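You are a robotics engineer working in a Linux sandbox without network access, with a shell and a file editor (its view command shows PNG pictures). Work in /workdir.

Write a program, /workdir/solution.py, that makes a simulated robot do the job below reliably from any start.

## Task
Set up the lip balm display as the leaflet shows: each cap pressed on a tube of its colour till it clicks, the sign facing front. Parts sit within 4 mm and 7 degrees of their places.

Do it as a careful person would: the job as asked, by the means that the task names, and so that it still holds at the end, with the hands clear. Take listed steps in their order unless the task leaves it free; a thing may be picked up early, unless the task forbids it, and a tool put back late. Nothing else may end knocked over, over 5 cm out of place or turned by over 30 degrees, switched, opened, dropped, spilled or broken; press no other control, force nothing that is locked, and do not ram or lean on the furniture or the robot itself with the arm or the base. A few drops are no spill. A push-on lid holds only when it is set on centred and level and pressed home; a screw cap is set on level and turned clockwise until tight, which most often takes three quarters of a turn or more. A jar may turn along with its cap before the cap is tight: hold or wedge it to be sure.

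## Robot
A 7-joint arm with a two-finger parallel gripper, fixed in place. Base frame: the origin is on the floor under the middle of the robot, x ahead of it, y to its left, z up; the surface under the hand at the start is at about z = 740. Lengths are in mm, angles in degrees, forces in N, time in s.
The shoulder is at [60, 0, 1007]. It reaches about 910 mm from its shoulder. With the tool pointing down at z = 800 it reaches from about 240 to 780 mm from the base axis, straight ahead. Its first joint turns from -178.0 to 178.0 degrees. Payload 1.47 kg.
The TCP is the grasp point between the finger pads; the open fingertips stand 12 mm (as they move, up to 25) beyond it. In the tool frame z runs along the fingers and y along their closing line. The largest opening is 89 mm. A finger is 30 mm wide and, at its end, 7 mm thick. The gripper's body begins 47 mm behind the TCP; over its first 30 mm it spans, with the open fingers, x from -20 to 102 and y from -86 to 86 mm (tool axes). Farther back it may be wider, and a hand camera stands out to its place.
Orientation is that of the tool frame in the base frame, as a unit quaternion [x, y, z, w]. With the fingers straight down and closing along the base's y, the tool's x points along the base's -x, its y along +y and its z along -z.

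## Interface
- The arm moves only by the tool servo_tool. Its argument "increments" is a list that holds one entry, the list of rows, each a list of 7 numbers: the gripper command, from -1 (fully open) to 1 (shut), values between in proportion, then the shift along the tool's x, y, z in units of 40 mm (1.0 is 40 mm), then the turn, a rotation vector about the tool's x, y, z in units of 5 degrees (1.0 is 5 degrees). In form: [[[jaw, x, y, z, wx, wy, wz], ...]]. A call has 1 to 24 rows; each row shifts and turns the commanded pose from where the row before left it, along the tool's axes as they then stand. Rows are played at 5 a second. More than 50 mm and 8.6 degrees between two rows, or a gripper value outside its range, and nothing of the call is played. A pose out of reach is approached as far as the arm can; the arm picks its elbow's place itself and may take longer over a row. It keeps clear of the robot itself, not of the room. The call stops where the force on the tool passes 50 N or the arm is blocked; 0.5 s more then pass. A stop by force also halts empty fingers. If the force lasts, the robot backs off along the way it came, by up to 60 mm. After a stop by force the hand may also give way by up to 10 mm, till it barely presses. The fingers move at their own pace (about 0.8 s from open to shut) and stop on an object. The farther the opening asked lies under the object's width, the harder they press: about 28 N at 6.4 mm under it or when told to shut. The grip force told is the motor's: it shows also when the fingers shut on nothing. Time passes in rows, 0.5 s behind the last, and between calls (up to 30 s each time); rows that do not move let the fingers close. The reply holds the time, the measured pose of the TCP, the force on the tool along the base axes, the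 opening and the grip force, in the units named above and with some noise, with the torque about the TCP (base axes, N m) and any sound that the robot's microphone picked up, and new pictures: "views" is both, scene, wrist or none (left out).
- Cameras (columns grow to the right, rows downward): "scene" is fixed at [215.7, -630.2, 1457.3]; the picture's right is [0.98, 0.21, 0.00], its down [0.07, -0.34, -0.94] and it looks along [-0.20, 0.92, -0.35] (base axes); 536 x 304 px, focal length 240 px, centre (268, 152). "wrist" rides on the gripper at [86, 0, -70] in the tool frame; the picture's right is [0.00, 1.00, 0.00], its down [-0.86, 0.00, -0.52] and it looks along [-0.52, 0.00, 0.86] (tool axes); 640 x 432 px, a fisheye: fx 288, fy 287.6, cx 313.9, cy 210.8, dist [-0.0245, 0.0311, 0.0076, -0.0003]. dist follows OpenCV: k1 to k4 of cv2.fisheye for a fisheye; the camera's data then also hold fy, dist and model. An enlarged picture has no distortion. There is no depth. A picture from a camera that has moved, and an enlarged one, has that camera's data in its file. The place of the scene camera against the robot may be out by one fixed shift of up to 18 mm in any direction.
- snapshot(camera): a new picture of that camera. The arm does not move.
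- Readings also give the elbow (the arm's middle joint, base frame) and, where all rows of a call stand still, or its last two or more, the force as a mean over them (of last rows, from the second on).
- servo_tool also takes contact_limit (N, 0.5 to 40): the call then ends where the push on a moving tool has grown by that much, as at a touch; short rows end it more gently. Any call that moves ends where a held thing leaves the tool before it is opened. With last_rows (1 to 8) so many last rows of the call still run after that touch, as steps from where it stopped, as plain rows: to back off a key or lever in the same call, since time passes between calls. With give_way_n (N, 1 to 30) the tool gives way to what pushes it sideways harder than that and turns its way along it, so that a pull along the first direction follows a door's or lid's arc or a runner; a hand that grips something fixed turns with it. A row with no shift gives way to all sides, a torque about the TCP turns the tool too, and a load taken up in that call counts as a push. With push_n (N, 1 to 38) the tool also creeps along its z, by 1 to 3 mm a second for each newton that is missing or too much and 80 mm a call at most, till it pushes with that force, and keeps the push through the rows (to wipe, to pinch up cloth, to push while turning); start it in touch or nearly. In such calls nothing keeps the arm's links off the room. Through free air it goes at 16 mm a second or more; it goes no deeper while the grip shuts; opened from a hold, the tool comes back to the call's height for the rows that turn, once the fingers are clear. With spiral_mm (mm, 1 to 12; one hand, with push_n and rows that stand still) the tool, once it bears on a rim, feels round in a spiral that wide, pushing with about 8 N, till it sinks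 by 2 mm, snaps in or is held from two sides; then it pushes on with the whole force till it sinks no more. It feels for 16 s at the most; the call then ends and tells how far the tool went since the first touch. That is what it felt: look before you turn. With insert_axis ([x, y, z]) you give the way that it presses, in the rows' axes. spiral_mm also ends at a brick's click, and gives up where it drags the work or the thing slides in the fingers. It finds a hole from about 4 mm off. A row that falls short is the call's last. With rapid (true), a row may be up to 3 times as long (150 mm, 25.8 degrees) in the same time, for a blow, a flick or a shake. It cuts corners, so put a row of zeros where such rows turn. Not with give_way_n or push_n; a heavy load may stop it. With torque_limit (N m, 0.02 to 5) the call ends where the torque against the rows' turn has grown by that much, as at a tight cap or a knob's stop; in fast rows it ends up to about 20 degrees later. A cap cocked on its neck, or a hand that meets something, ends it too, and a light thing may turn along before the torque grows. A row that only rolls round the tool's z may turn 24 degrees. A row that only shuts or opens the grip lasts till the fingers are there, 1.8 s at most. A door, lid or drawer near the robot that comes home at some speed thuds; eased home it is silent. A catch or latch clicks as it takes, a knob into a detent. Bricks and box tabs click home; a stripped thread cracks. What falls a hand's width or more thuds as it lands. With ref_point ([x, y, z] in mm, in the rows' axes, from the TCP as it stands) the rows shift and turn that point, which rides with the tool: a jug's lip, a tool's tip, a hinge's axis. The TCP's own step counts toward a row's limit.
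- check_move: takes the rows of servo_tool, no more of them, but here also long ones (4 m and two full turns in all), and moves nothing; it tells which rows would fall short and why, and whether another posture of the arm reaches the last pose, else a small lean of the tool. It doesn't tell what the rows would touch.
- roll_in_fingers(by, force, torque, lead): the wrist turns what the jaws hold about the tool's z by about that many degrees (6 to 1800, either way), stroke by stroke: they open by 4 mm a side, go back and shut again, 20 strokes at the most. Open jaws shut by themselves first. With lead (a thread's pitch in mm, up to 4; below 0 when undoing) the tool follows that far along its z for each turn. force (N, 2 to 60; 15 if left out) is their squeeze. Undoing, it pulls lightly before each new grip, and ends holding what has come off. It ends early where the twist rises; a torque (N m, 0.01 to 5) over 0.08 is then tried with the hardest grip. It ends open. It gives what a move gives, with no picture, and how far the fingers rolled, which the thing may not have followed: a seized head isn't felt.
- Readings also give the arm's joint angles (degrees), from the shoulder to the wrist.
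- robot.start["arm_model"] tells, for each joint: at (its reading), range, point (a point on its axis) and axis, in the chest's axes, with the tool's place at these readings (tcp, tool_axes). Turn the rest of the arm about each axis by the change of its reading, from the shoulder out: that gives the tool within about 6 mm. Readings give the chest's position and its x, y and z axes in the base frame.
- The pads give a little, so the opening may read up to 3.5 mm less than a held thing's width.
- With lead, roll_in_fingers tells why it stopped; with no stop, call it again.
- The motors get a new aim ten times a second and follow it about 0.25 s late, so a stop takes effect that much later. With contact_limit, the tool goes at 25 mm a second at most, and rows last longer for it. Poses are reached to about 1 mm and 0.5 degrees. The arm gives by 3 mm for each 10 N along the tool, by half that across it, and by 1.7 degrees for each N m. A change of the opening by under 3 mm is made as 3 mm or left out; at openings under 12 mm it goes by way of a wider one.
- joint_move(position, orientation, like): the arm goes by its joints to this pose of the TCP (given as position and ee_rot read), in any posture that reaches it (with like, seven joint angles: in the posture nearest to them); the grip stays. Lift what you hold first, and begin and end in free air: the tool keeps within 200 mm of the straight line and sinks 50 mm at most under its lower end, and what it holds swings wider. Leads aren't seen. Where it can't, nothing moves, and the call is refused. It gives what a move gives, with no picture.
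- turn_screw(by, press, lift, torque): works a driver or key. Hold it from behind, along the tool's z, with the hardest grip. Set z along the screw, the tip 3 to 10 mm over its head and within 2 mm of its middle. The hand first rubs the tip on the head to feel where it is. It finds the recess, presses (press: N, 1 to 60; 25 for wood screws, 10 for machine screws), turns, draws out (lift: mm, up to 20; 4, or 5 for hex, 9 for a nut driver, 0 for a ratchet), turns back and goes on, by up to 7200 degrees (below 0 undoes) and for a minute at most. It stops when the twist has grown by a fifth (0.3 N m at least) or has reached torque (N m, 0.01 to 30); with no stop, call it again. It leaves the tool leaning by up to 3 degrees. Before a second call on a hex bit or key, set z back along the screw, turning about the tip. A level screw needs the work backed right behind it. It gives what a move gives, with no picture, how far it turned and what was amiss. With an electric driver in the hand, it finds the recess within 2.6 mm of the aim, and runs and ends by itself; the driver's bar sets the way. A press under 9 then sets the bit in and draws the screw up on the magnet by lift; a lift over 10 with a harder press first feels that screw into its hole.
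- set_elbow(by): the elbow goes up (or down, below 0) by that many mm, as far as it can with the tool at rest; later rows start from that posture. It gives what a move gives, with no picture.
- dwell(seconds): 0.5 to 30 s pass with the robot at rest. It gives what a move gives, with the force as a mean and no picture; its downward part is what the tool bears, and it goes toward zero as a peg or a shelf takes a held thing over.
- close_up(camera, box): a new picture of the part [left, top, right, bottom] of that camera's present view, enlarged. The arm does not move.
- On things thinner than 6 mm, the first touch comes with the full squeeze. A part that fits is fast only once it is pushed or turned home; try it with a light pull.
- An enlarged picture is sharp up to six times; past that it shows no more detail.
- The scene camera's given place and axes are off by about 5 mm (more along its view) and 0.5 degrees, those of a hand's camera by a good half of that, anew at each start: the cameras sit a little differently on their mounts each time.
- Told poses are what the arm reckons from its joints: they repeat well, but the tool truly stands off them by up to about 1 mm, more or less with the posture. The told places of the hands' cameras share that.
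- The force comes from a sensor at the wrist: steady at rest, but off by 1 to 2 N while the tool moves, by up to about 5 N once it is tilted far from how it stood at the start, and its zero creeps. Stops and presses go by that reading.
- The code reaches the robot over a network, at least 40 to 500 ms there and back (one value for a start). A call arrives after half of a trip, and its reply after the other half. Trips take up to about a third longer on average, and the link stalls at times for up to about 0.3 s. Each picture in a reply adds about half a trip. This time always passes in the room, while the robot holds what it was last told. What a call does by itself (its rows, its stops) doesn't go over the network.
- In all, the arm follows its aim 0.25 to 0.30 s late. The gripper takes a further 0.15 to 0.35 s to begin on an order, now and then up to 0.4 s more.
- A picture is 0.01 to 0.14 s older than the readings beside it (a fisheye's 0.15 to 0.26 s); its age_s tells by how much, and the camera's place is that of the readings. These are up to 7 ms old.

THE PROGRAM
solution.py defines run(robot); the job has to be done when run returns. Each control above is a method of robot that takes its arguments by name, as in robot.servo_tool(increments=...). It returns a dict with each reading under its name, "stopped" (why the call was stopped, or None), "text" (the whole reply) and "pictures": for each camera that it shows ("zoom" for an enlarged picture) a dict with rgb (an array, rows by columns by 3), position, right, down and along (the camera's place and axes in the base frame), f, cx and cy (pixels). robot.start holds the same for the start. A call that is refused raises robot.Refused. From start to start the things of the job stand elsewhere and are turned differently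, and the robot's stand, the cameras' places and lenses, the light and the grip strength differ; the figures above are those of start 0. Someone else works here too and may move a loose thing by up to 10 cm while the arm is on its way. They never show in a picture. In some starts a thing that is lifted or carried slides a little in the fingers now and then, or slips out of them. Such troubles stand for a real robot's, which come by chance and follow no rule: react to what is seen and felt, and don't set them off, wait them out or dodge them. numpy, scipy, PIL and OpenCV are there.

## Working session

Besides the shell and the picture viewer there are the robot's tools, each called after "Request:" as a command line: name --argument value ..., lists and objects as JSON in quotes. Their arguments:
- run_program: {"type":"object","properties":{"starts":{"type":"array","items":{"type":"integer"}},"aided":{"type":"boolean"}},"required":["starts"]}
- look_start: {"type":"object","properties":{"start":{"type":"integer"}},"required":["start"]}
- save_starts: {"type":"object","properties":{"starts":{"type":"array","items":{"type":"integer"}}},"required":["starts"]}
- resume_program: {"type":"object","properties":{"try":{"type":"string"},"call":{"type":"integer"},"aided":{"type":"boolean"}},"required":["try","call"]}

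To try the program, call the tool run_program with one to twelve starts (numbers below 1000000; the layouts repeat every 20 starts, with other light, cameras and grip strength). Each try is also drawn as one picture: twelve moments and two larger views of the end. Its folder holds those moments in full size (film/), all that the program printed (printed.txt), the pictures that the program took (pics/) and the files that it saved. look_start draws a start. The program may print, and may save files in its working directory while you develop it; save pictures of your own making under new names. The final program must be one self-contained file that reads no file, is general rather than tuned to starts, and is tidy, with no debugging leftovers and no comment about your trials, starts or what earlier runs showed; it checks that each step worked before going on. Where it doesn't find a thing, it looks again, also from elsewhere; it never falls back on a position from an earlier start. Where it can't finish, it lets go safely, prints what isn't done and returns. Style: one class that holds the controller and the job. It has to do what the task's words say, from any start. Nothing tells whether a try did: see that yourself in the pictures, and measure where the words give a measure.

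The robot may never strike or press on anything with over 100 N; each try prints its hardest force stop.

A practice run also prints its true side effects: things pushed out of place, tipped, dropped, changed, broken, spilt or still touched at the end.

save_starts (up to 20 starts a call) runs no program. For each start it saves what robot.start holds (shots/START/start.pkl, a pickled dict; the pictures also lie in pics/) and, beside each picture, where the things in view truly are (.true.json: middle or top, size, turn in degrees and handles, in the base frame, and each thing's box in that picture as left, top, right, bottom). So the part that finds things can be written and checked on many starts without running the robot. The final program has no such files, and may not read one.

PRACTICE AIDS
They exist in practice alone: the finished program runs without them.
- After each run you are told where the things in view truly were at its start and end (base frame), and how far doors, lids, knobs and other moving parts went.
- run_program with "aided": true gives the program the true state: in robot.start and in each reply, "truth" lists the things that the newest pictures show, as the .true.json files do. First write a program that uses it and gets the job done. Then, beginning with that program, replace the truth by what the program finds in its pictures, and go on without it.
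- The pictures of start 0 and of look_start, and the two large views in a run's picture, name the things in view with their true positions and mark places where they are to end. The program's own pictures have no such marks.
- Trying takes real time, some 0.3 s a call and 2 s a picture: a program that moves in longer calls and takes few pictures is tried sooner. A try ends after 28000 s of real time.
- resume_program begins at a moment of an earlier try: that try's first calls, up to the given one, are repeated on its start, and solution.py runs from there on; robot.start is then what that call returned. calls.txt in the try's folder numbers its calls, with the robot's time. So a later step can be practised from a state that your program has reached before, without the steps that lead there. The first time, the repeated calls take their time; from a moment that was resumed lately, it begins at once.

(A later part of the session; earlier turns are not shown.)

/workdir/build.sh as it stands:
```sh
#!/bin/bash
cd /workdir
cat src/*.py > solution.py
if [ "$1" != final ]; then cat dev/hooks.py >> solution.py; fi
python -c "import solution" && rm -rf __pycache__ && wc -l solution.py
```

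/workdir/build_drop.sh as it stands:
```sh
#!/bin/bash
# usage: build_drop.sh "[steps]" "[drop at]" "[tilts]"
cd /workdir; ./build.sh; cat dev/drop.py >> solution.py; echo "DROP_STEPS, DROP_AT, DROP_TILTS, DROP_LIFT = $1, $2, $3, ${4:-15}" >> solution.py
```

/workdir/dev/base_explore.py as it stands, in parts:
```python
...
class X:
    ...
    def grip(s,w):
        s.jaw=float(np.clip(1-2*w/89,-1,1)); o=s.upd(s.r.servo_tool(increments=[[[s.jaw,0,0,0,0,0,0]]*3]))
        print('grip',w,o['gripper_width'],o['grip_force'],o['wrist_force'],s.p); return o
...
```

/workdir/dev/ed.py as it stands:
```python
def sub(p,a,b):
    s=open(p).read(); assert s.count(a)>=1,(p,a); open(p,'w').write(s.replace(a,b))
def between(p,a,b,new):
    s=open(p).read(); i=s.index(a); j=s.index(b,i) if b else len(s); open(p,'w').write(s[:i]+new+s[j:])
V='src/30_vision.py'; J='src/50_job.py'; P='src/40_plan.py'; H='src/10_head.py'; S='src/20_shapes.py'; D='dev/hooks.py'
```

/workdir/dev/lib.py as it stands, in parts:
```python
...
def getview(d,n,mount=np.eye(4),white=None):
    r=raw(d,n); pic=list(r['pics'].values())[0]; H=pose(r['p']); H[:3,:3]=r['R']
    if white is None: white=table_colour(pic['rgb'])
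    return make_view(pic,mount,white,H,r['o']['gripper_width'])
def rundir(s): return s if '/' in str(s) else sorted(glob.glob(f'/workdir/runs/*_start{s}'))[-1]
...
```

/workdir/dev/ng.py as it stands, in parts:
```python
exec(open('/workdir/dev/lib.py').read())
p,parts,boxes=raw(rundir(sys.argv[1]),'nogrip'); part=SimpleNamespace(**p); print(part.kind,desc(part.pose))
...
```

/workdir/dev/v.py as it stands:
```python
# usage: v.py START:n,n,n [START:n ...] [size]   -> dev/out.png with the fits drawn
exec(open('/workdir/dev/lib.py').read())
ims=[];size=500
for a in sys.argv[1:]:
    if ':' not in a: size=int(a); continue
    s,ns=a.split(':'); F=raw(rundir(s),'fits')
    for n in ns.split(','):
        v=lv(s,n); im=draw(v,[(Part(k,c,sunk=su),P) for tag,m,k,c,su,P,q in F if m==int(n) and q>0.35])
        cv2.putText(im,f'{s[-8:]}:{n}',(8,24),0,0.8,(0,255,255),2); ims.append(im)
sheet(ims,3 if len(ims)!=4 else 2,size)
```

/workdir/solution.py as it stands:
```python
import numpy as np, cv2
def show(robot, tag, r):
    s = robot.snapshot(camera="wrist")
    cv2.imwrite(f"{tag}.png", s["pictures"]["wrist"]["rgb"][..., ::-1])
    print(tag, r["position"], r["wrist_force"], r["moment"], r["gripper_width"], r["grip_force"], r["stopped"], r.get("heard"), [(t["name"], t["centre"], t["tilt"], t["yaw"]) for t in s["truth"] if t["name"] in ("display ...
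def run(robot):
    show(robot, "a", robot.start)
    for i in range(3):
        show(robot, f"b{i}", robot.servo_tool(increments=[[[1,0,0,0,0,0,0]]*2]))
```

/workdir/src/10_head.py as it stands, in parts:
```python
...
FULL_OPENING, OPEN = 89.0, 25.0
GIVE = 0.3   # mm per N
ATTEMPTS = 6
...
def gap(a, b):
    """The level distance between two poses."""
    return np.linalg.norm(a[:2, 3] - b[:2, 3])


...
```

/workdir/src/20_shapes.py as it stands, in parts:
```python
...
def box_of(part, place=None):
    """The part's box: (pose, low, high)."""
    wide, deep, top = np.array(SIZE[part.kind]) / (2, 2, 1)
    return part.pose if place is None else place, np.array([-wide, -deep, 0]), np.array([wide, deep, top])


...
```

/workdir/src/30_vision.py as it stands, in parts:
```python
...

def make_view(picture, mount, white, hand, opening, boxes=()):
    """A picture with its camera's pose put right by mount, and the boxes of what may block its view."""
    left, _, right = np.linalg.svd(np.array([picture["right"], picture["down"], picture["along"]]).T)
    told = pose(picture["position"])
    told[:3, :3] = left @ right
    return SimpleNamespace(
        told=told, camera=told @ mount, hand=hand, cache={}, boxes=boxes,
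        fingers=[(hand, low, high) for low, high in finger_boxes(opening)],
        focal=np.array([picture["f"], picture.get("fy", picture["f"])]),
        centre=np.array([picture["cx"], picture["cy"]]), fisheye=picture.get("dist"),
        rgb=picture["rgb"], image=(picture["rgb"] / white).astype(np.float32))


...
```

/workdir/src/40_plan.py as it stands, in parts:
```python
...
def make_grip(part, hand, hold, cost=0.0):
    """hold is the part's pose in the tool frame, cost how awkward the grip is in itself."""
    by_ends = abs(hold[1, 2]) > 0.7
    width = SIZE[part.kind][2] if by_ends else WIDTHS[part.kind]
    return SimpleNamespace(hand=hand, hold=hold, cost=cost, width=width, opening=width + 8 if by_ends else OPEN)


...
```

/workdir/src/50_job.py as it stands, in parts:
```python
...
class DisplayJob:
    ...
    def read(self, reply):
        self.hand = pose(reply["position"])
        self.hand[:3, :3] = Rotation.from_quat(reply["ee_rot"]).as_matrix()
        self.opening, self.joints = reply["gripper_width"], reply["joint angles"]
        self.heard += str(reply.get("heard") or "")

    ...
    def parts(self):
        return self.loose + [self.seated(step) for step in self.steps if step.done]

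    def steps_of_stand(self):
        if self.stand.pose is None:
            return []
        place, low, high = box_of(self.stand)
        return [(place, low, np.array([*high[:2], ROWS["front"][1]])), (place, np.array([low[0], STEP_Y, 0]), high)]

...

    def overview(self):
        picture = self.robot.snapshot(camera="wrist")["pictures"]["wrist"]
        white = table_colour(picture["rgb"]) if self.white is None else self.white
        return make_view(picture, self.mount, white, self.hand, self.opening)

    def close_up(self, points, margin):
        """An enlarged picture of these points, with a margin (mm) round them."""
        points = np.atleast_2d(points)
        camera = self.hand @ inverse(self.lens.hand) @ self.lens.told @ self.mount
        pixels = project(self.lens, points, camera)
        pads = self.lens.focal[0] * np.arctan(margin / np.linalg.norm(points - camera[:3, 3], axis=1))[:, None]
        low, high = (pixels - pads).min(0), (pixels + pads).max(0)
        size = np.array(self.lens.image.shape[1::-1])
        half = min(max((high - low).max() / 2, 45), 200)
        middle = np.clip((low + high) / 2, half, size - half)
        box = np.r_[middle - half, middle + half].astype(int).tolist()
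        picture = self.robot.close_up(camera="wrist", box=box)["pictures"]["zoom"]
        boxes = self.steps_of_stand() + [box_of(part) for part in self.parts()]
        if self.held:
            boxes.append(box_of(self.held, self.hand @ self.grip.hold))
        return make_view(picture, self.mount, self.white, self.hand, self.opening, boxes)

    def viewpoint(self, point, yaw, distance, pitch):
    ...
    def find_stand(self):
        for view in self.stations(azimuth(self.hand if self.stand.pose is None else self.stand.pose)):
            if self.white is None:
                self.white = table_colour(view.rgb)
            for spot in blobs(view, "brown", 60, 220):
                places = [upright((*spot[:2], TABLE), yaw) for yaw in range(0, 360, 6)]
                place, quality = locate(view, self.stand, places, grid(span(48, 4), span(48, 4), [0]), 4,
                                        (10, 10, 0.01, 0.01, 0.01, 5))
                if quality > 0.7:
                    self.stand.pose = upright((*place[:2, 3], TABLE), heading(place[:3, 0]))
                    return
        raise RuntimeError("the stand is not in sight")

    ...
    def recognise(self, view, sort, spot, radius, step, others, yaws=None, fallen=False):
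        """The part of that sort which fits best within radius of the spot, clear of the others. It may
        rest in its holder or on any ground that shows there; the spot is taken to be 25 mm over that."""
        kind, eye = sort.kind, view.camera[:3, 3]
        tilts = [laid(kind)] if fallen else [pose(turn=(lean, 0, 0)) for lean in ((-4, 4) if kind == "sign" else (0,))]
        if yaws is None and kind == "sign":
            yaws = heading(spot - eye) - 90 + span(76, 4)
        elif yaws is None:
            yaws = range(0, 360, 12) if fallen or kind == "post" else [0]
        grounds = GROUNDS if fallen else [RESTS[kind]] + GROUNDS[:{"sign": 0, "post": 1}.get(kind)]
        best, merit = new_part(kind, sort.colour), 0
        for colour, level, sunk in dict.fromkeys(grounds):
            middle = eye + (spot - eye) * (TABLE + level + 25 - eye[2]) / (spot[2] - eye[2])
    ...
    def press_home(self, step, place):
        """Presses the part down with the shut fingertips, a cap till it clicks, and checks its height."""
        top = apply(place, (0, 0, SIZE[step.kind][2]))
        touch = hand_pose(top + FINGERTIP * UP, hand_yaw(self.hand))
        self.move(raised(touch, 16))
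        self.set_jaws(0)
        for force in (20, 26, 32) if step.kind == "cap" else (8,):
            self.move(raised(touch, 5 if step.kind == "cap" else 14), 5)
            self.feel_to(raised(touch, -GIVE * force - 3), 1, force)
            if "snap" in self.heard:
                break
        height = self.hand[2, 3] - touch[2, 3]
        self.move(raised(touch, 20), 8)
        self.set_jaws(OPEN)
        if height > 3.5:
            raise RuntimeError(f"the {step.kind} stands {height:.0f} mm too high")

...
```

```bash
cd /workdir && for f in runs/0{0*,1*,20,23}_start*/log.txt; do grep -n -B4 "call.*left the tool" $f 2>/dev/null | sed 's/  */ /g' | cut -c1-170 | sed "s|^|$(dirname $f | cut -c6-) |"; done | grep -v "loc v" | head -70; ls runs | wc -l
```

```text
011_start0 227-[ 307.5] > inspect rose cap of the back row call 184
011_start0 229-[ 307.5] > press_cap rose cap of the back row call 185
011_start0 230-[ 316.8] call 189 {'contact_limit': 18} p [366.4, 326.5, 863.1] F [0.0, -2.8, 17.0] w 0.0 q7 33.9 | | snap
011_start0 231:[ 318.2] call 190 {} p [364.8, 323.6, 875.7] F [0.3, 0.3, 0.2] w 2.3 q7 33.4 | stopped in row 4: the held thing left the tool; the commanded pose is now the measured 
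011_start0 --
011_start0 344-[ 410.0] > inspect honey cap of the back row call 255
011_start0 346-[ 410.0] > press_cap honey cap of the back row call 256
011_start0 347-[ 419.2] call 260 {'contact_limit': 18} p [330.5, 299.4, 862.7] F [-0.5, -2.6, 17.2] w 0.0 q7 36.7 | | snap
011_start0 348:[ 420.6] call 261 {} p [328.4, 296.4, 876.3] F [0.0, 0.3, 0.0] w 1.5 q7 35.5 | stopped in row 4: the held thing left the tool; the commanded pose is now the measured 
012_start0 77-[ 195.1] > press_cap mint cap of the back row call 101
012_start0 78-[ 204.4] call 105 {'contact_limit': 18} p [404.2, 352.7, 863.3] F [-0.4, -1.3, 13.1] w 0.0 q7 -13.5 | | 
012_start0 79-[ 209.0] call 107 {'contact_limit': 24} p [404.1, 352.7, 862.5] F [-0.6, -2.2, 19.9] w 0.0 q7 -13.6 | | snap
012_start0 80:[ 210.6] call 108 {} p [399.7, 349.4, 872.1] F [-0.3, 0.3, 0.0] w 4.2 q7 -12.7 | row 4: the held thing left the tool; the commanded pose is now the measured one | 
012_start0 --
012_start0 92-[ 244.6] > inspect rose cap of the back row call 127
012_start0 94-[ 244.6] > press_cap rose cap of the back row call 128
012_start0 95-[ 253.9] call 132 {'contact_limit': 18} p [366.9, 326.9, 862.7] F [-2.3, -1.6, 13.9] w 0.0 q7 -7.9 | | snap
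012_start0 96:[ 255.2] call 133 {} p [364.5, 323.7, 876.4] F [0.1, 0.1, 0.4] w 4.2 q7 -6.6 | row 4: the held thing left the tool; the commanded pose is now the measured one | 
012_start0 --
012_start0 108-[ 289.5] > inspect honey cap of the back row call 152
012_start0 110-[ 289.5] > press_cap honey cap of the back row call 153
012_start0 111-[ 298.7] call 157 {'contact_limit': 18} p [331.4, 299.7, 862.4] F [-1.2, -1.7, 15.7] w 0.0 q7 -2.4 | | snap
012_start0 112:[ 300.1] call 158 {} p [329.2, 296.4, 876.4] F [0.3, 0.3, -0.1] w 0.0 q7 -1.5 | row 4: the held thing left the tool; the commanded pose is now the measured one | 
016_start0 224-[ 638.2] call 323 {'contact_limit': 5.0} p [591.3, 222.9, 865.4] F [0.2, 0.1, -0.2] w 25.1 q7 56.4 | | 
016_start0 225-[ 642.2] > set_in right post call 325
016_start0 226:[ 647.4] call 327 {} p [481.4, 233.8, 1024.1] F [0.3, 0.3, -0.2] w 0.0 q7 -3.5 | row 11: the held thing left the tool | thud
016_start0 --
016_start0 316-[ 922.1] > recover call 411
016_start0 317-[ 923.4] > find_stand call 412
016_start0 319-[ 925.7] > put_down call 414
016_start0 320:[ 933.9] call 416 {} p [589.6, 269.1, 885.9] F [0.0, -0.2, 0.1] w 0.0 q7 -121.4 | row 5: the held thing left the tool | 
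018_start26 68-[ 139.4] call 90 {'contact_limit': 5.0} p [361.3, 133.3, 805.1] F [-0.4, 0.5, 0.0] w 25.1 q7 -33.8 | | 
018_start26 69-[ 143.2] > set_in honey tube of the back row call 92
018_start26 70:[ 147.8] call 94 {} p [323.3, -28.7, 944.5] F [-0.2, 0.8, 0.1] w 0.0 q7 9.8 | row 10: the held thing left the tool | thud
020_start24 154-[ 342.5] call 212 {'contact_limit': 5.0} p [349.8, 493.9, 804.8] F [-0.3, 0.2, 0.1] w 25.2 q7 0.8 | | 
020_start24 155-[ 346.2] > set_in honey tube of the front row call 214
020_start24 156:[ 350.4] call 216 {} p [470.7, 336.6, 945.9] F [-0.3, 0.0, 0.1] w 0.0 q7 45.4 | row 10: the held thing left the tool | thud
020_start25 180-[ 387.7] call 230 {'contact_limit': 5.0} p [592.4, 128.1, 778.0] F [-0.8, 0.2, 0.8] w 25.2 q7 -31.2 | | 
020_start25 181-[ 390.8] > set_in mint cap of the front row call 232
020_start25 182:[ 394.7] call 234 {} p [515.2, 204.5, 915.2] F [-0.6, 0.1, 0.4] w 0.0 q7 20.9 | row 5: the held thing left the tool | thud
020_start25 --
020_start25 722-[1239.2] > do_step mint cap of the front row call 858
020_start25 723-[1239.2] > find_stand call 858
020_start25 725-[1242.6] > set_in mint cap of the front row call 860
020_start25 726:[1245.4] call 861 {} p [383.2, 200.9, 1027.2] F [0.3, -0.5, 0.2] w 0.0 q7 61.3 | row 5: the held thing left the tool | thud, thud
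023_start58 279-[ 593.2] call 344 {'contact_limit': 5.0} p [740.7, 235.2, 817.7] F [-0.5, -0.3, 0.0] w 25.2 q7 56.6 | | 
023_start58 280-[ 596.8] > set_in sign call 346
023_start58 281:[ 599.2] call 348 {} p [700.1, 231.6, 857.6] F [-0.5, -0.4, -0.1] w 0.0 q7 39.9 | row 4: the held thing left the tool | 
023_start58 --
023_start58 310-[ 652.9] call 379 {'contact_limit': 5.0} p [744.4, 210.8, 817.3] F [0.1, -0.3, 0.2] w 25.2 q7 48.8 | | 
023_start58 311-[ 656.6] > set_in sign call 381
023_start58 312:[ 658.5] call 383 {} p [738.0, 210.7, 845.8] F [-0.3, -0.4, -0.6] w 0.0 q7 46.3 | row 1: the held thing left the tool | 
62
```

```bash
cd /workdir && for s in 49 58; do grep -A4 "> press_home" runs/023_start$s/log.txt | grep "contact_limit\|press_home" | sed 's/  */ /g' | cut -c1-150; done
```

```text
[ 222.9] > press_home mint cap of the back row call 115
[ 232.3] call 119 {'contact_limit': 20} p [474.8, 199.7, 863.5] F [-1.2, -1.5, 12.4] w 0.0 q7 -18.8 | | 
[ 238.2] call 121 {'contact_limit': 26} p [475.3, 199.1, 862.9] F [-1.4, -1.9, 13.4] w 0.0 q7 -18.9 | | snap
[ 306.3] > press_home honey cap of the back row call 157
[ 315.6] call 161 {'contact_limit': 20} p [520.4, 276.7, 863.6] F [-1.7, -2.1, 13.7] w 0.0 q7 -11.4 | | 
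[ 321.3] call 163 {'contact_limit': 26} p [520.8, 275.9, 862.6] F [-1.2, -2.2, 13.5] w 0.0 q7 -11.4 | | snap
[ 467.5] > press_home mint cap of the front row call 236
[ 476.7] call 240 {'contact_limit': 20} p [517.1, 175.8, 841.8] F [-1.5, -1.6, 12.4] w 0.0 q7 50.1 | | 
[ 482.8] call 242 {'contact_limit': 26} p [517.4, 175.9, 841.5] F [-1.5, -1.5, 13.1] w 0.0 q7 50.1 | | 
[ 489.3] call 244 {'contact_limit': 32} p [517.6, 177.0, 840.9] F [-2.9, -1.6, 16.1] w 0.0 q7 50.1 | | snap
[ 524.6] > press_home rose cap of the front row call 263
[ 533.9] call 267 {'contact_limit': 20} p [539.0, 216.1, 841.7] F [-1.6, -1.9, 12.8] w 0.0 q7 52.7 | | 
[ 539.7] call 269 {'contact_limit': 26} p [539.4, 216.5, 840.7] F [-2.0, -1.8, 15.2] w 0.0 q7 52.7 | | snap
[ 575.1] > press_home honey cap of the front row call 288
[ 584.5] call 292 {'contact_limit': 20} p [561.6, 254.6, 841.8] F [-1.9, -2.1, 11.8] w 0.0 q7 54.7 | | 
[ 590.3] call 294 {'contact_limit': 26} p [561.8, 254.9, 841.6] F [-1.8, -1.7, 13.2] w 0.0 q7 54.8 | | 
[ 596.7] call 296 {'contact_limit': 32} p [562.0, 255.6, 840.6] F [-2.6, -1.7, 15.9] w 0.0 q7 54.8 | | snap
[ 189.8] > press_home mint cap of the back row call 112
[ 198.0] call 116 {'contact_limit': 20} p [464.4, 173.1, 863.1] F [-1.4, -1.1, 14.2] w 0.0 q7 -21.4 | | snap
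[ 228.0] > press_home rose cap of the back row call 135
[ 235.8] call 139 {'contact_limit': 20} p [476.8, 216.7, 863.8] F [-1.0, -1.5, 14.6] w 0.0 q7 -30.8 | | 
[ 241.0] call 141 {'contact_limit': 26} p [477.2, 216.8, 863.1] F [-1.4, -1.8, 16.1] w 0.0 q7 -30.8 | | snap
[ 393.9] > press_home mint cap of the front row call 231
[ 402.0] call 235 {'contact_limit': 20} p [509.8, 162.4, 842.2] F [-1.9, -0.4, 14.2] w 0.0 q7 34.9 | | 
[ 407.3] call 237 {'contact_limit': 26} p [510.0, 162.4, 841.2] F [-2.5, -0.7, 16.3] w 0.0 q7 34.9 | | snap
[ 437.6] > press_home rose cap of the front row call 256
[ 445.8] call 260 {'contact_limit': 20} p [521.7, 206.8, 842.0] F [-2.5, -0.7, 14.7] w 0.0 q7 39.6 | | 
[ 451.0] call 262 {'contact_limit': 26} p [521.9, 207.4, 841.1] F [-2.6, -0.7, 16.1] w 0.0 q7 39.7 | | snap
[ 481.9] > press_home honey cap of the front row call 281
[ 490.2] call 285 {'contact_limit': 20} p [532.0, 250.4, 842.2] F [-1.7, -1.0, 13.5] w 0.0 q7 43.3 | | 
[ 495.5] call 287 {'contact_limit': 26} p [532.5, 250.3, 842.1] F [-1.6, -1.0, 14.6] w 0.0 q7 43.3 | | 
[ 501.4] call 289 {'contact_limit': 32} p [532.5, 250.4, 841.1] F [-2.5, -0.9, 17.2] w 0.0 q7 43.2 | | snap
```

```bash
cd /workdir && cat > /tmp/e3.py <<'E'
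exec(open('dev/ed.py').read())
sub(H,'GIVE = 0.3   # mm per N','GIVE = 0.6   # mm per N, of arm and fingers')
sub(J,'for force in (20, 26, 32) if','for force in (18, 24, 30) if')
sub(J,'((-4, 4) if kind == "sign" else (0,))','((-8, -4, 4, 8) if kind == "sign" else (0,))')
sub(P,'''    return SimpleNamespace(hand=hand, hold=hold, cost=cost, width=width, opening=width + 8 if by_ends else OPEN)''',
'''    opening = width + 8 if by_ends else OPEN + 13 * (part.kind == "sign")
    return SimpleNamespace(hand=hand, hold=hold, cost=cost, width=width, opening=opening)''')
sub(J,'''        return make_view(picture, self.mount, white, self.hand, self.opening)
''','''        return make_view(picture, self.mount, white, self.hand, self.opening, self.screens())
''')
sub(J,'''        boxes = self.steps_of_stand() + [box_of(part) for part in self.parts()]
        if self.held:
            boxes.append(box_of(self.held, self.hand @ self.grip.hold))
        return make_view(picture, self.mount, self.white, self.hand, self.opening, boxes)
''','''        return make_view(picture, self.mount, self.white, self.hand, self.opening, self.screens())
''')
sub(J,'''    def overview(self):''','''    def screens(self):
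        """The boxes of what may block the camera's view."""
        held = [box_of(self.held, self.hand @ self.grip.hold)] if self.held else []
        return self.steps_of_stand() + [box_of(part) for part in self.parts()] + held

    def overview(self):''')
sub(J,'''                if quality > 0.7:
                    self.stand.pose''','''                if quality > (0.55 if self.stand.pose is not None and gap(place, self.stand.pose) < 10 else 0.7):
                    self.stand.pose''')
sub(V,'opening, boxes=()):','opening, boxes):')
sub('dev/lib.py',"r['o']['gripper_width'])","r['o']['gripper_width'],[])")
E
python /tmp/e3.py && ./build_drop.sh "[12,13]" "[12,13]" "[0]"
```

```text
1498 solution.py
```

Request:
run_program --starts '[60,61,62,63,64]' --aided true

```text
start 60: the program ran to its end; ended at 630 s after 389 calls; force stops 0; side effects: none; picture: runs/025_start60/film.png
truly, at the start (base frame, mm): display stand middle [365.0, 326.0, 766.0], turned -143.0 degrees; mint lip balm middle [205.0, 370.0, 776.0], turned -90.0 degrees; rose lip balm middle [140.0, 349.0, 776.0], turned -65.0 degrees; honey lip balm middle [190.0, 436.0, 776.0], turned -40.0 degrees; mint lip balm middle [180.0, 326.0, 776.0], turned -15.0 degrees; rose lip balm middle [230.0, 413.0, 776.0], turned 10.0 degrees; honey lip balm middle [165.0, 392.0, 776.0], turned 35.0 degrees; sign post middle [543.0, 265.0, 806.0], turned -42.0 degrees; sign post middle [588.0, 225.0, 806.0], turned -132.0 degrees; display sign middle [590.0, 272.0, 781.0], turned -42.0 degrees; balm cap middle [385.0, 122.0, 757.0], turned 131.0 degrees; balm cap middle [490.0, 154.0, 757.0], turned 131.0 degrees; balm cap middle [452.0, 121.0, 757.0], turned 131.0 degrees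; balm cap middle [420.0, 170.0, 757.0], turned -45.0 degrees; balm cap middle [400.0, 91.0, 757.0], turned 29.0 degrees; pouring block middle [185.0, 381.0, 750.0], turned -30.0 degrees
truly, at the end (base frame, mm): display stand middle [365.0, 326.0, 766.0], turned -143.0 degrees; mint lip balm middle [205.0, 370.0, 776.0], turned -90.0 degrees; rose lip balm middle [140.0, 349.0, 776.0], turned -65.0 degrees; honey lip balm middle [190.0, 436.0, 776.0], turned -40.0 degrees; mint lip balm middle [180.0, 326.0, 776.0], turned -15.0 degrees; rose lip balm middle [230.0, 413.0, 776.0], turned 10.0 degrees; honey lip balm middle [165.0, 392.0, 776.0], turned 35.0 degrees; sign post middle [490.0, 336.0, 758.0], turned 138.0 degrees; sign post middle [449.0, 327.0, 824.0], turned -143.0 degrees; display sign middle [590.0, 272.0, 781.0], turned -42.0 degrees; balm cap middle [385.0, 122.0, 757.0], turned 131.0 degrees; balm cap middle [490.0, 154.0, 757.0], turned 131.0 degrees; balm cap middle [452.0, 121.0, 757.0], turned 131.0 degrees; balm cap middle [460.0, 188.0, 757.0], turned 131.0 degrees; balm cap middle [420.0, 170.0, 757.0], turned -45.0 degrees; balm cap middle [400.0, 91.0, 757.0], turned 29.0 degrees
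left post: dropped on purpose
right post: the post is not where it was
right post: the post is not where it was
right post: the post is not where it was
right post: the post is not where it was
right post: the post is not where it was
right post: the post is not where it was
FAILED right post

start 61: the program ran to its end; ended at 1011 s after 599 calls; force stops 0; side effects: none; picture: runs/025_start61/film.png
truly, at the start (base frame, mm): display stand middle [489.0, -182.0, 766.0], turned 66.0 degrees; mint lip balm middle [523.0, 14.0, 776.0], turned -173.0 degrees; rose lip balm middle [495.0, 76.0, 776.0], turned -148.0 degrees; honey lip balm middle [587.0, 37.0, 776.0], turned -123.0 degrees; mint lip balm middle [477.0, 33.0, 776.0], turned -98.0 degrees; rose lip balm middle [570.0, -6.0, 776.0], turned -73.0 degrees; honey lip balm middle [541.0, 56.0, 776.0], turned -48.0 degrees; sign post middle [514.0, -381.0, 806.0], turned -76.0 degrees; sign post middle [528.0, -440.0, 806.0], turned -166.0 degrees; display sign middle [556.0, -402.0, 781.0], turned -76.0 degrees; balm cap middle [323.0, -354.0, 757.0], turned 81.0 degrees; balm cap middle [430.0, -410.0, 757.0], turned 62.0 degrees; balm cap middle [366.0, -407.0, 757.0], turned 81.0 degrees; balm cap middle [422.0, -370.0, 757.0], turned 81.0 degrees; balm cap middle [373.0, -362.0, 757.0], turned 81.0 degrees; balm cap middle [316.0, -400.0, 757.0], turned 81.0 degrees
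truly, at the end (base frame, mm): display stand middle [489.0, -182.0, 766.0], turned 66.0 degrees; mint lip balm middle [523.0, 14.0, 776.0], turned -173.0 degrees; rose lip balm middle [495.0, 76.0, 776.0], turned -148.0 degrees; mint lip balm middle [477.0, 33.0, 776.0], turned -98.0 degrees; honey lip balm middle [541.0, 56.0, 776.0], turned -48.0 degrees; sign post middle [363.0, -280.0, 747.0], turned 107.0 degrees; sign post middle [416.0, -224.0, 824.0], turned 66.0 degrees; display sign middle [556.0, -402.0, 781.0], turned -76.0 degrees; balm cap middle [322.0, -355.0, 757.0], turned 80.0 degrees; balm cap middle [430.0, -410.0, 757.0], turned 62.0 degrees; balm cap middle [366.0, -407.0, 757.0], turned 81.0 degrees; balm cap middle [422.0, -370.0, 757.0], turned 81.0 degrees; balm cap middle [373.0, -362.0, 757.0], turned 81.0 degrees; balm cap middle [316.0, -400.0, 757.0], turned 81.0 degrees; cap board middle [369.0, -385.0, 746.0], turned -99.0 degrees; sign holder middle [536.0, -407.0, 749.0], turned -76.0 degrees
left post: dropped on purpose
left post: the post can't be gripped where it is
left post: the post is not where it was
right post: the post is not where it was
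right post: the post is not where it was
right post: the post is not where it was
right post: the post is not where it was
right post: the post is not where it was
right post: the post is not where it was
FAILED right post

start 62: the program ran to its end; ended at 766 s after 459 calls; force stops 0; side effects: none; picture: runs/025_start62/film.png
truly, at the start (base frame, mm): display stand middle [520.0, 234.0, 766.0], turned -46.0 degrees; mint lip balm middle [348.0, 297.0, 776.0], turned -131.0 degrees; rose lip balm middle [286.0, 324.0, 776.0], turned -106.0 degrees; honey lip balm middle [381.0, 357.0, 776.0], turned -81.0 degrees; mint lip balm middle [301.0, 281.0, 776.0], turned -56.0 degrees; rose lip balm middle [396.0, 313.0, 776.0], turned -31.0 degrees; honey lip balm middle [333.0, 341.0, 776.0], turned -6.0 degrees; sign post middle [701.0, 168.0, 806.0], turned -60.0 degrees; sign post middle [731.0, 116.0, 806.0], turned -150.0 degrees; display sign middle [748.0, 160.0, 781.0], turned -60.0 degrees; balm cap middle [511.0, 76.0, 748.0], turned 102.0 degrees; balm cap middle [614.0, 10.0, 757.0], turned 118.0 degrees; balm cap middle [637.0, 74.0, 757.0], turned 118.0 degrees; balm cap middle [593.0, 50.0, 757.0], turned 118.0 degrees; balm cap middle [570.0, -14.0, 757.0], turned 118.0 degrees; pouring block middle [341.0, 319.0, 750.0], turned -71.0 degrees
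truly, at the end (base frame, mm): display stand middle [520.0, 234.0, 766.0], turned -46.0 degrees; mint lip balm middle [348.0, 297.0, 776.0], turned -131.0 degrees; rose lip balm middle [286.0, 324.0, 776.0], turned -106.0 degrees; honey lip balm middle [381.0, 357.0, 776.0], turned -81.0 degrees; mint lip balm middle [301.0, 281.0, 776.0], turned -56.0 degrees; rose lip balm middle [396.0, 313.0, 776.0], turned -31.0 degrees; honey lip balm middle [333.0, 341.0, 776.0], turned -6.0 degrees; sign post middle [693.0, 315.0, 747.0], turned 87.0 degrees; sign post middle [508.0, 317.0, 824.0], turned -46.0 degrees; display sign middle [748.0, 160.0, 781.0], turned -60.0 degrees; balm cap middle [511.0, 76.0, 748.0], turned 102.0 degrees; balm cap middle [658.0, 34.0, 757.0], turned 118.0 degrees; balm cap middle [614.0, 10.0, 757.0], turned 118.0 degrees; balm cap middle [637.0, 74.0, 757.0], turned 118.0 degrees; balm cap middle [593.0, 50.0, 757.0], turned 118.0 degrees; balm cap middle [570.0, -14.0, 757.0], turned 118.0 degrees
left post: dropped on purpose
left post: the post is not where it was
right post: the post is not where it was
right post: the post is not where it was
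right post: the post is not where it was
right post: the post is not where it was
right post: the post is not where it was
right post: the post is not where it was
FAILED right post

start 63: the program ran to its end; ended at 1021 s after 454 calls; force stops 0; side effects: none; picture: runs/025_start63/film.png
truly, at the start (base frame, mm): display stand middle [481.0, 425.0, 766.0], turned -28.0 degrees; mint lip balm middle [279.0, 496.0, 776.0], turned -83.0 degrees; rose lip balm middle [217.0, 468.0, 776.0], turned -58.0 degrees; honey lip balm middle [257.0, 560.0, 776.0], turned -33.0 degrees; mint lip balm middle [260.0, 450.0, 776.0], turned -8.0 degrees; rose lip balm middle [299.0, 541.0, 776.0], turned 17.0 degrees; honey lip balm middle [237.0, 514.0, 776.0], turned 42.0 degrees; sign post middle [664.0, 341.0, 806.0], turned -59.0 degrees; sign post middle [695.0, 290.0, 806.0], turned -149.0 degrees; display sign middle [711.0, 334.0, 781.0], turned -59.0 degrees; balm cap middle [462.0, 203.0, 757.0], turned 133.0 degrees; balm cap middle [566.0, 238.0, 757.0], turned 133.0 degrees; balm cap middle [530.0, 203.0, 757.0], turned 133.0 degrees; balm cap middle [513.0, 271.0, 757.0], turned 45.0 degrees; balm cap middle [498.0, 237.0, 757.0], turned 133.0 degrees; balm cap middle [493.0, 169.0, 757.0], turned 133.0 degrees
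truly, at the end (base frame, mm): display stand middle [481.0, 425.0, 766.0], turned -28.0 degrees; mint lip balm middle [279.0, 496.0, 776.0], turned -83.0 degrees; rose lip balm middle [217.0, 468.0, 776.0], turned -58.0 degrees; honey lip balm middle [257.0, 560.0, 776.0], turned -33.0 degrees; mint lip balm middle [260.0, 450.0, 776.0], turned -8.0 degrees; rose lip balm middle [299.0, 541.0, 776.0], turned 17.0 degrees; honey lip balm middle [237.0, 514.0, 776.0], turned 42.0 degrees; sign post middle [617.0, 315.0, 747.0], turned -158.0 degrees; sign post middle [445.0, 501.0, 824.0], turned -28.0 degrees; display sign middle [711.0, 334.0, 781.0], turned -59.0 degrees; balm cap middle [566.0, 238.0, 757.0], turned 133.0 degrees; pouring block middle [258.0, 505.0, 750.0], turned -23.0 degrees; leaflet middle [670.0, 649.0, 873.0], turned -54.0 degrees; cap board middle [514.0, 220.0, 746.0], turned -47.0 degrees; sign holder middle [693.0, 324.0, 749.0], turned -59.0 degrees; oat soap middle [212.0, 728.0, 753.0], turned -53.0 degrees
left post: dropped on purpose
left post: the post is not where it was
right post: the post is not where it was
right post: the post is not where it was
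right post: the post is not where it was
right post: the post is not where it was
right post: the post can't be gripped where it is
right post: the post is not where it was
FAILED right post

start 64: the program ran to its end; ended at 845 s after 488 calls; force stops 0; side effects: none; picture: runs/025_start64/film.png
truly, at the start (base frame, mm): display stand middle [459.0, 263.0, 766.0], turned 52.0 degrees; mint lip balm middle [354.0, 425.0, 776.0], turned -99.0 degrees; rose lip balm middle [286.0, 415.0, 776.0], turned -74.0 degrees; honey lip balm middle [349.0, 493.0, 776.0], turned -49.0 degrees; mint lip balm middle [322.0, 386.0, 776.0], turned -24.0 degrees; rose lip balm middle [385.0, 464.0, 776.0], turned 1.0 degrees; honey lip balm middle [318.0, 454.0, 776.0], turned 26.0 degrees; sign post middle [669.0, 212.0, 806.0], turned -56.0 degrees; sign post middle [702.0, 163.0, 806.0], turned -146.0 degrees; display sign middle [716.0, 208.0, 781.0], turned -56.0 degrees; balm cap middle [492.0, 58.0, 757.0], turned 148.0 degrees; balm cap middle [584.0, 119.0, 757.0], turned 148.0 degrees; balm cap middle [536.0, 158.0, 757.0], turned 115.0 degrees; balm cap middle [531.0, 34.0, 757.0], turned 148.0 degrees; pouring block middle [336.0, 440.0, 750.0], turned -39.0 degrees; pale rail middle [163.0, 537.0, 747.0], turned -40.0 degrees
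truly, at the end (base frame, mm): display stand middle [459.0, 263.0, 766.0], turned 52.0 degrees; mint lip balm middle [354.0, 425.0, 776.0], turned -99.0 degrees; rose lip balm middle [286.0, 415.0, 776.0], turned -74.0 degrees; honey lip balm middle [349.0, 493.0, 776.0], turned -49.0 degrees; mint lip balm middle [322.0, 386.0, 776.0], turned -24.0 degrees; rose lip balm middle [385.0, 464.0, 776.0], turned 1.0 degrees; honey lip balm middle [318.0, 454.0, 776.0], turned 26.0 degrees; sign post middle [377.0, 240.0, 824.0], turned 52.0 degrees; sign post middle [624.0, 307.0, 747.0], turned 42.0 degrees; display sign middle [716.0, 208.0, 781.0], turned -56.0 degrees; balm cap middle [492.0, 58.0, 757.0], turned 148.0 degrees; balm cap middle [584.0, 119.0, 757.0], turned 148.0 degrees; balm cap middle [557.0, 76.0, 757.0], turned 148.0 degrees; balm cap middle [536.0, 158.0, 757.0], turned 115.0 degrees; balm cap middle [509.0, 123.0, 757.0], turned 138.0 degrees; balm cap middle [531.0, 34.0, 757.0], turned 148.0 degrees
left post: dropped on purpose
right post: dropped on purpose
right post: the post is not where it was
right post: the post is not where it was
right post: the post is not where it was
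right post: the post is not where it was
right post: the post is not where it was
FAILED right post
```

```bash
cd /workdir && for s in 60 61 62 63 64; do echo == $s; grep -n -m2 -B9 "^\[.......\?\]      *!! the post" runs/025_start$s/log.txt | sed 's/  */ /g' | cut -c1-150 | head -11; done
```

```text
== 60
183-[ 145.9] call 98 {'contact_limit': 5.0} p [450.2, 327.5, 882.4] F [0.0, -0.1, 0.4] w 14.1 q7 1.6 | row 19: touch | 
184-[ 145.9] > release call 98
185-[ 149.6] > inspect left post call 100
186-[ 149.6] loc v55 post [449.2 327.4 762. ] yaw -142.6 lean 0.1 q 0.91 err [0.1 0.4 0.5] tilt 0 yaw -143.0
187-[ 149.6] > do_step right post call 101
188-[ 149.6] > pick post call 101
189-[ 153.7] loc v56 post [782.1 -2.1 744. ] yaw 59.9 lean 0.0 q 0.63 err [ 292.1 -338.1 48.5] tilt 100 yaw 138.0
190-[ 158.5] loc v57 post [773.6 5.3 744. ] yaw -26.6 lean 0.0 q 0.26 
191-[ 158.5] loc v57 post [775.5 1.6 740. ] yaw 61.5 lean 0.0 q 0.28 
192:[ 158.5] !! the post is not where it was
--
== 61
341-[ 207.7] loc v85 post [ 400.5 -313.9 740. ] yaw 80.8 lean 0.0 q 0.23 
342-[ 207.7] loc v86 post [ 528.7 -451.1 744. ] yaw -167.2 lean 0.0 q 0.78 err [ 0.7 -11.1 0.5] tilt 0 yaw -166.0
343-[ 215.9] loc v89 sign [ 472.1 -558.8 746. ] yaw -95.6 lean 4.5 q 0.32 err [ -86.6 -156.3 -0.1] tilt 4 yaw -76.0
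344-[ 215.9] loc v90 sign [677.3 242.3 746. ] yaw 6.8 lean 8.1 q 0.45 err [121.9 639.4 -0.3] tilt 4 yaw -76.0
345-[ 222.6] loc v92 sign [ 556.5 -402.9 746. ] yaw -77.3 lean 3.2 q 0.97 err [ 2.2 0. -0.1] tilt 4 yaw -76.0
346-[ 222.6] loc v91 rack wood [ 537.7 -407.3 740. ] yaw 103.4 lean 0.0 q 0.81 
347-[ 222.6] > pick post call 138
348-[ 222.6] > unwind call 138
349-[ 232.6] loc v93 post [ 527.6 -439.6 744. ] yaw -166.0 lean 0.0 q 0.98 err [-0.4 0.4 0.5] tilt 0 yaw -166.0
350:[ 232.6] !! the post can't be gripped where it is
--
== 62
289-[ 188.4] loc v86 cap mint [ 0. 0. 740.] yaw 0.0 lean 0.0 q 0.00 
290-[ 188.4] loc v86 cap mint [ 0. 0. 740.] yaw 0.0 lean 0.0 q 0.00 
291-[ 188.4] loc v87 post [721. 114.1 744. ] yaw -151.8 lean 0.0 q 0.85 err [-10. -1.9 0.5] tilt 0 yaw -150.0
292-[ 188.4] loc v78 cap mint [435.1 199.8 748. ] yaw -134.9 lean 90.0 q 0.17 
293-[ 188.4] loc v78 cap mint [442.1 230.9 778.1] yaw -131.6 lean 90.0 q 0.23 
294-[ 188.4] loc v79 cap mint [519.6 78.6 748. ] yaw -168.6 lean 90.0 q 0.71 err [-0.2 0.8 0. ] tilt 90 yaw 102.0
295-[ 188.4] > pick post call 125
296-[ 200.2] loc v88 post [717.7 110.9 744. ] yaw -65.8 lean 0.0 q 0.34 err [-13.3 -5.1 0.5] tilt 0 yaw -150.0
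297-[ 200.2] loc v88 post [704.6 96.9 740. ] yaw 124.9 lean 0.0 q 0.41 err [-26.4 -19.1 -3.5] tilt 0 yaw -150.0
298:[ 200.2] !! the post is not where it was
--
== 63
233-[ 207.8] loc v58 post [513.9 273.6 755. ] yaw 16.0 lean 90.0 q 0.32 err [-41.7 -52.9 8. ] tilt 90 yaw -158.0
234-[ 207.8] loc v58 post [685.9 394.5 765. ] yaw -79.1 lean 90.0 q 0.70 err [ -2.9 42.3 -41. ] tilt 0 yaw -149.0
235-[ 207.8] loc v58 post [499.5 408.7 777. ] yaw 31.9 lean 90.0 q 0.50 err [-75.8 47.1 30. ] tilt 90 yaw -158.0
236-[ 207.8] loc v58 post [601.6 394.3 799. ] yaw 8.7 lean 90.0 q 0.43 err [-72.1 52.9 52. ] tilt 90 yaw -158.0
237-[ 207.8] > stand_up post call 98
238-[ 207.8] > free_spots call 98
239-[ 235.9] > look_at_ends post call 102
240-[ 235.9] > unwind call 102
241-[ 244.4] loc v63 post [667.3 396. 765. ] yaw 132.0 lean 90.0 q 0.44 err [ -2.7 48.7 -41. ] tilt 0 yaw -149.0
242:[ 244.4] !! the post is not where it was
243:[ 244.4] !! the post is not where it was
== 64
594-[ 299.6] loc v120 post [788.6 4.8 744. ] yaw -115.1 lean 0.0 q 0.59 err [ 164.6 -302.2 59.5] tilt 90 yaw 42.0
595-[ 299.6] loc v120 post [789.3 5.5 744. ] yaw 70.1 lean 0.0 q 0.58 err [ 165.3 -301.5 59.5] tilt 90 yaw 42.0
596-[ 299.6] loc v120 post [789.3 5.5 744. ] yaw 70.1 lean 0.0 q 0.58 err [ 165.3 -301.5 59.5] tilt 90 yaw 42.0
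597-[ 299.6] loc v120 post [748.4 -61.7 744. ] yaw -44.1 lean 0.0 q 0.53 err [ 124.4 -368.7 59.5] tilt 90 yaw 42.0
598-[ 299.6] loc v120 post [737.1 -31. 744. ] yaw 47.5 lean 0.0 q 0.52 err [ 113.1 -338. 59.5] tilt 90 yaw 42.0
599-[ 299.6] loc v120 post [759.9 -73.2 744. ] yaw 128.6 lean 0.0 q 0.49 err [ 135.9 -380.2 59.5] tilt 90 yaw 42.0
600-[ 299.6] loc v121 post [394.1 229.9 744. ] yaw 51.1 lean 0.0 q 0.97 err [ 17.1 -10.1 -17.5] tilt 0 yaw 52.0
601-[ 299.6] > pick post call 194
602-[ 317.3] loc v122 post [ 0. 0. 740.] yaw 45.1 lean 0.0 q 0.00 
603:[ 317.3] !! the post is not where it was
--
```

```bash
cd /workdir && cat > dev/pf.py <<'E'
# all post fits with q>thr per run
import re,sys,glob
thr=float(sys.argv[2]); kind=sys.argv[3] if len(sys.argv)>3 else 'post'
for d in sorted(glob.glob(f'runs/{sys.argv[1]}*')):
    print('==',d); n=0
    for l in open(d+'/log.txt'):
        if '> take_stock' in l:
            n+=1; print('  stock',n)
            if n>int(sys.argv[4]): break
        m=re.search(kind+r' .*q (\S+)',l)
        if m and n>1 and float(m.group(1))>thr and 'loc' in l: print(re.sub(r'\s+',' ',l)[9:130])
E
python dev/pf.py 025 0.6 post 2 | cut -c1-120 | awk 'NR<=70'; python dev/v.py 60:56 62:87 63:58,63 64:120,121 420
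```

```text
== runs/025_start60
  stock 1
  stock 2
oc v42 post [590.8 227.2 744. ] yaw -130.7 lean 0.0 q 0.70 err [2.8 2.2 0.5] tilt 0 yaw -132.0 
loc v50 post [591.4 228.7 744. ] yaw -130.7 lean 0.0 q 0.84 err [3.4 3.7 0.5] tilt 0 yaw -132.0 
loc v51 post [773.5 10.6 744. ] yaw 152.4 lean 0.0 q 0.75 err [ 185.5 -214.4 0.5] tilt 0 yaw -132.0 
loc v51 post [794. -0.8 744. ] yaw 60.9 lean 0.0 q 0.87 err [ 206. -225.8 0.5] tilt 0 yaw -132.0 
loc v52 post [587.3 224.7 744. ] yaw -130.9 lean 0.0 q 0.92 err [-0.7 -0.3 0.5] tilt 0 yaw -132.0 
loc v53 post [587.8 225.2 744. ] yaw -131.2 lean 0.0 q 0.92 err [-0.2 0.2 0.5] tilt 0 yaw -132.0 
loc v55 post [449.2 327.4 762. ] yaw -142.6 lean 0.1 q 0.91 err [0.1 0.4 0.5] tilt 0 yaw -143.0 
loc v56 post [782.1 -2.1 744. ] yaw 59.9 lean 0.0 q 0.63 err [ 292.1 -338.1 48.5] tilt 100 yaw 138.0 
  stock 3
== runs/025_start61
  stock 1
  stock 2
loc v43 post [ 526.6 -437.7 744. ] yaw -166.8 lean 0.0 q 0.73 err [-1.4 2.3 0.5] tilt 0 yaw -166.0 
loc v59 post [ 526.1 -436.9 744. ] yaw -165.6 lean 0.0 q 0.88 err [-1.9 3.1 0.5] tilt 0 yaw -166.0 
loc v59 post [ 522.9 -422.9 744. ] yaw -76.8 lean 0.0 q 0.63 err [-5.1 17.1 0.5] tilt 0 yaw -166.0 
loc v59 post [ 435.9 -415.2 747. ] yaw -158.6 lean 90.0 q 0.61 err [-35. 50.1 -59. ] tilt 0 yaw -166.0 
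loc v59 post [ 435.9 -415.2 747. ] yaw -158.6 lean 90.0 q 0.61 err [-35. 50.1 -59. ] tilt 0 yaw -166.0 
loc v61 post [406.4 153.9 747. ] yaw -130.2 lean 90.0 q 0.63 err [ 38.1 496.1 -0. ] tilt 90 yaw 107.0 
loc v69 post [ 303.9 -296.7 747. ] yaw -74.4 lean 90.0 q 0.69 err [ 0.8 1.2 -0. ] tilt 90 yaw 107.0 
loc v81 post [396.7 155.5 747. ] yaw 169.9 lean 90.0 q 0.61 err [ 28.5 497.8 0. ] tilt 90 yaw 107.0 
loc v86 post [ 528.7 -451.1 744. ] yaw -167.2 lean 0.0 q 0.78 err [ 0.7 -11.1 0.5] tilt 0 yaw -166.0 
loc v93 post [ 527.6 -439.6 744. ] yaw -166.0 lean 0.0 q 0.98 err [-0.4 0.4 0.5] tilt 0 yaw -166.0 
  stock 3
== runs/025_start62
  stock 1
  stock 2
loc v51 post [730.9 117. 744. ] yaw -151.3 lean 0.0 q 0.93 err [-0.1 1. 0.5] tilt 0 yaw -150.0 
loc v71 post [795.3 -62.3 744. ] yaw -36.3 lean 0.0 q 0.67 err [ 64.3 -178.3 0.5] tilt 0 yaw -150.0 
loc v72 post [811.8 -76.1 744. ] yaw -149.7 lean 0.0 q 0.69 err [ 80.8 -192.1 0.5] tilt 0 yaw -150.0 
loc v73 post [831. -86.3 744. ] yaw 46.9 lean 0.0 q 0.64 err [ 100. -202.3 0.5] tilt 0 yaw -150.0 
loc v87 post [721. 114.1 744. ] yaw -151.8 lean 0.0 q 0.85 err [-10. -1.9 0.5] tilt 0 yaw -150.0 
  stock 3
== runs/025_start63
  stock 1
  stock 2
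loc v29 post [697. 292.2 744. ] yaw -149.0 lean 0.0 q 0.80 err [2. 2.2 0.5] tilt 0 yaw -149.0 
loc v35 post [697.2 293.5 744. ] yaw -147.6 lean 0.0 q 0.85 err [2.2 3.5 0.5] tilt 0 yaw -149.0 
loc v35 post [668.7 283.3 747. ] yaw -33.9 lean 90.0 q 0.65 err [ 1.7 5.8 -0. ] tilt 90 yaw -158.0 
loc v35 post [680.7 393.8 765. ] yaw -76.6 lean 90.0 q 0.62 err [ -5.9 41.8 -41. ] tilt 0 yaw -149.0 
loc v35 post [668.7 283.3 747. ] yaw -33.9 lean 90.0 q 0.65 err [ 1.7 5.8 -0. ] tilt 90 yaw -158.0 
loc v39 post [671.8 280.7 744. ] yaw -63.1 lean 0.0 q 0.72 err [-23.2 -9.3 0.5] tilt 0 yaw -149.0 
loc v48 post [175.9 606.6 747. ] yaw -52.4 lean 90.0 q 0.68 err [-492.4 327.3 -0. ] tilt 90 yaw -158.0 
loc v58 post [736.4 288.7 744. ] yaw -144.3 lean 0.0 q 0.61 err [41.4 -1.3 0.5] tilt 0 yaw -149.0 
loc v58 post [674.5 293.4 740. ] yaw 173.0 lean 0.0 q 0.66 err [-20.5 3.4 -3.5] tilt 0 yaw -149.0 
loc v58 post [674.5 293.4 740. ] yaw 173.0 lean 0.0 q 0.66 err [-20.5 3.4 -3.5] tilt 0 yaw -149.0 
loc v58 post [781.6 101.4 744. ] yaw 151.9 lean 0.0 q 0.63 err [ 86.6 -188.6 0.5] tilt 0 yaw -149.0 
loc v58 post [707.2 51.6 744. ] yaw 61.1 lean 0.0 q 0.61 err [ 12.2 -238.4 0.5] tilt 0 yaw -149.0 
loc v58 post [709.1 66.1 744. ] yaw -44.3 lean 0.0 q 0.63 err [ 14.1 -223.9 0.5] tilt 0 yaw -149.0 
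loc v58 post [763. 108. 744.] yaw 152.3 lean 0.0 q 0.61 err [ 68. -182. 0.5] tilt 0 yaw -149.0 
loc v58 post [645. 407.3 765. ] yaw -77.1 lean 90.0 q 0.65 err [35.3 30.2 18. ] tilt 90 yaw -158.0 
loc v58 post [685.9 394.5 765. ] yaw -79.1 lean 90.0 q 0.70 err [ -2.9 42.3 -41. ] tilt 0 yaw -149.0 
  stock 3
== runs/025_start64
  stock 1
  stock 2
loc v33 post [700.8 161.1 744. ] yaw -145.9 lean 0.0 q 0.95 err [-1.2 -1.9 0.5] tilt 0 yaw -146.0 
loc v33 post [609.1 215.4 744. ] yaw -30.3 lean 0.0 q 0.82 err [-3.9 -1.6 4.5] tilt 0 yaw -29.0 
loc v33 post [612. 215.5 740. ] yaw -30.2 lean 0.0 q 0.84 err [-1. -1.5 0.5] tilt 0 yaw -29.0 
loc v43 post [542.9 696.8 740. ] yaw 114.2 lean 0.0 q 0.65 err [-70.1 479.8 0.5] tilt 0 yaw -29.0 
loc v49 post [607.5 216.2 744. ] yaw -29.9 lean 0.0 q 0.92 err [-5.5 -0.8 4.5] tilt 0 yaw -29.0 
loc v59 post [615.6 215.5 744. ] yaw -29.8 lean 0.0 q 0.92 err [ 2.6 -1.5 4.5] tilt 0 yaw -29.0 
loc v59 post [612.9 217.2 740. ] yaw -30.5 lean 0.0 q 0.93 err [-0.1 0.2 0.5] tilt 0 yaw -29.0 
loc v60 post [615.1 215.2 744. ] yaw -29.8 lean 0.0 q 0.85 err [ 2.1 -1.8 4.5] tilt 0 yaw -29.0 
loc v60 post [612.7 216.5 740. ] yaw -29.4 lean 0.0 q 0.92 err [-0.3 -0.5 0.5] tilt 0 yaw -29.0 
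loc v62 post [378.3 241.4 762. ] yaw 51.8 lean 0.2 q 0.93 err [1.1 1.3 0.5] tilt 0 yaw 52.0 
loc v63 post [702.7 162.7 744. ] yaw -146.2 lean 0.0 q 0.79 err [ 0.7 -0.3 0.5] tilt 0 yaw -146.0 
loc v64 post [703.5 163.4 744. ] yaw -146.0 lean 0.0 q 0.93 err [1.5 0.4 0.5] tilt 0 yaw -146.0 
```

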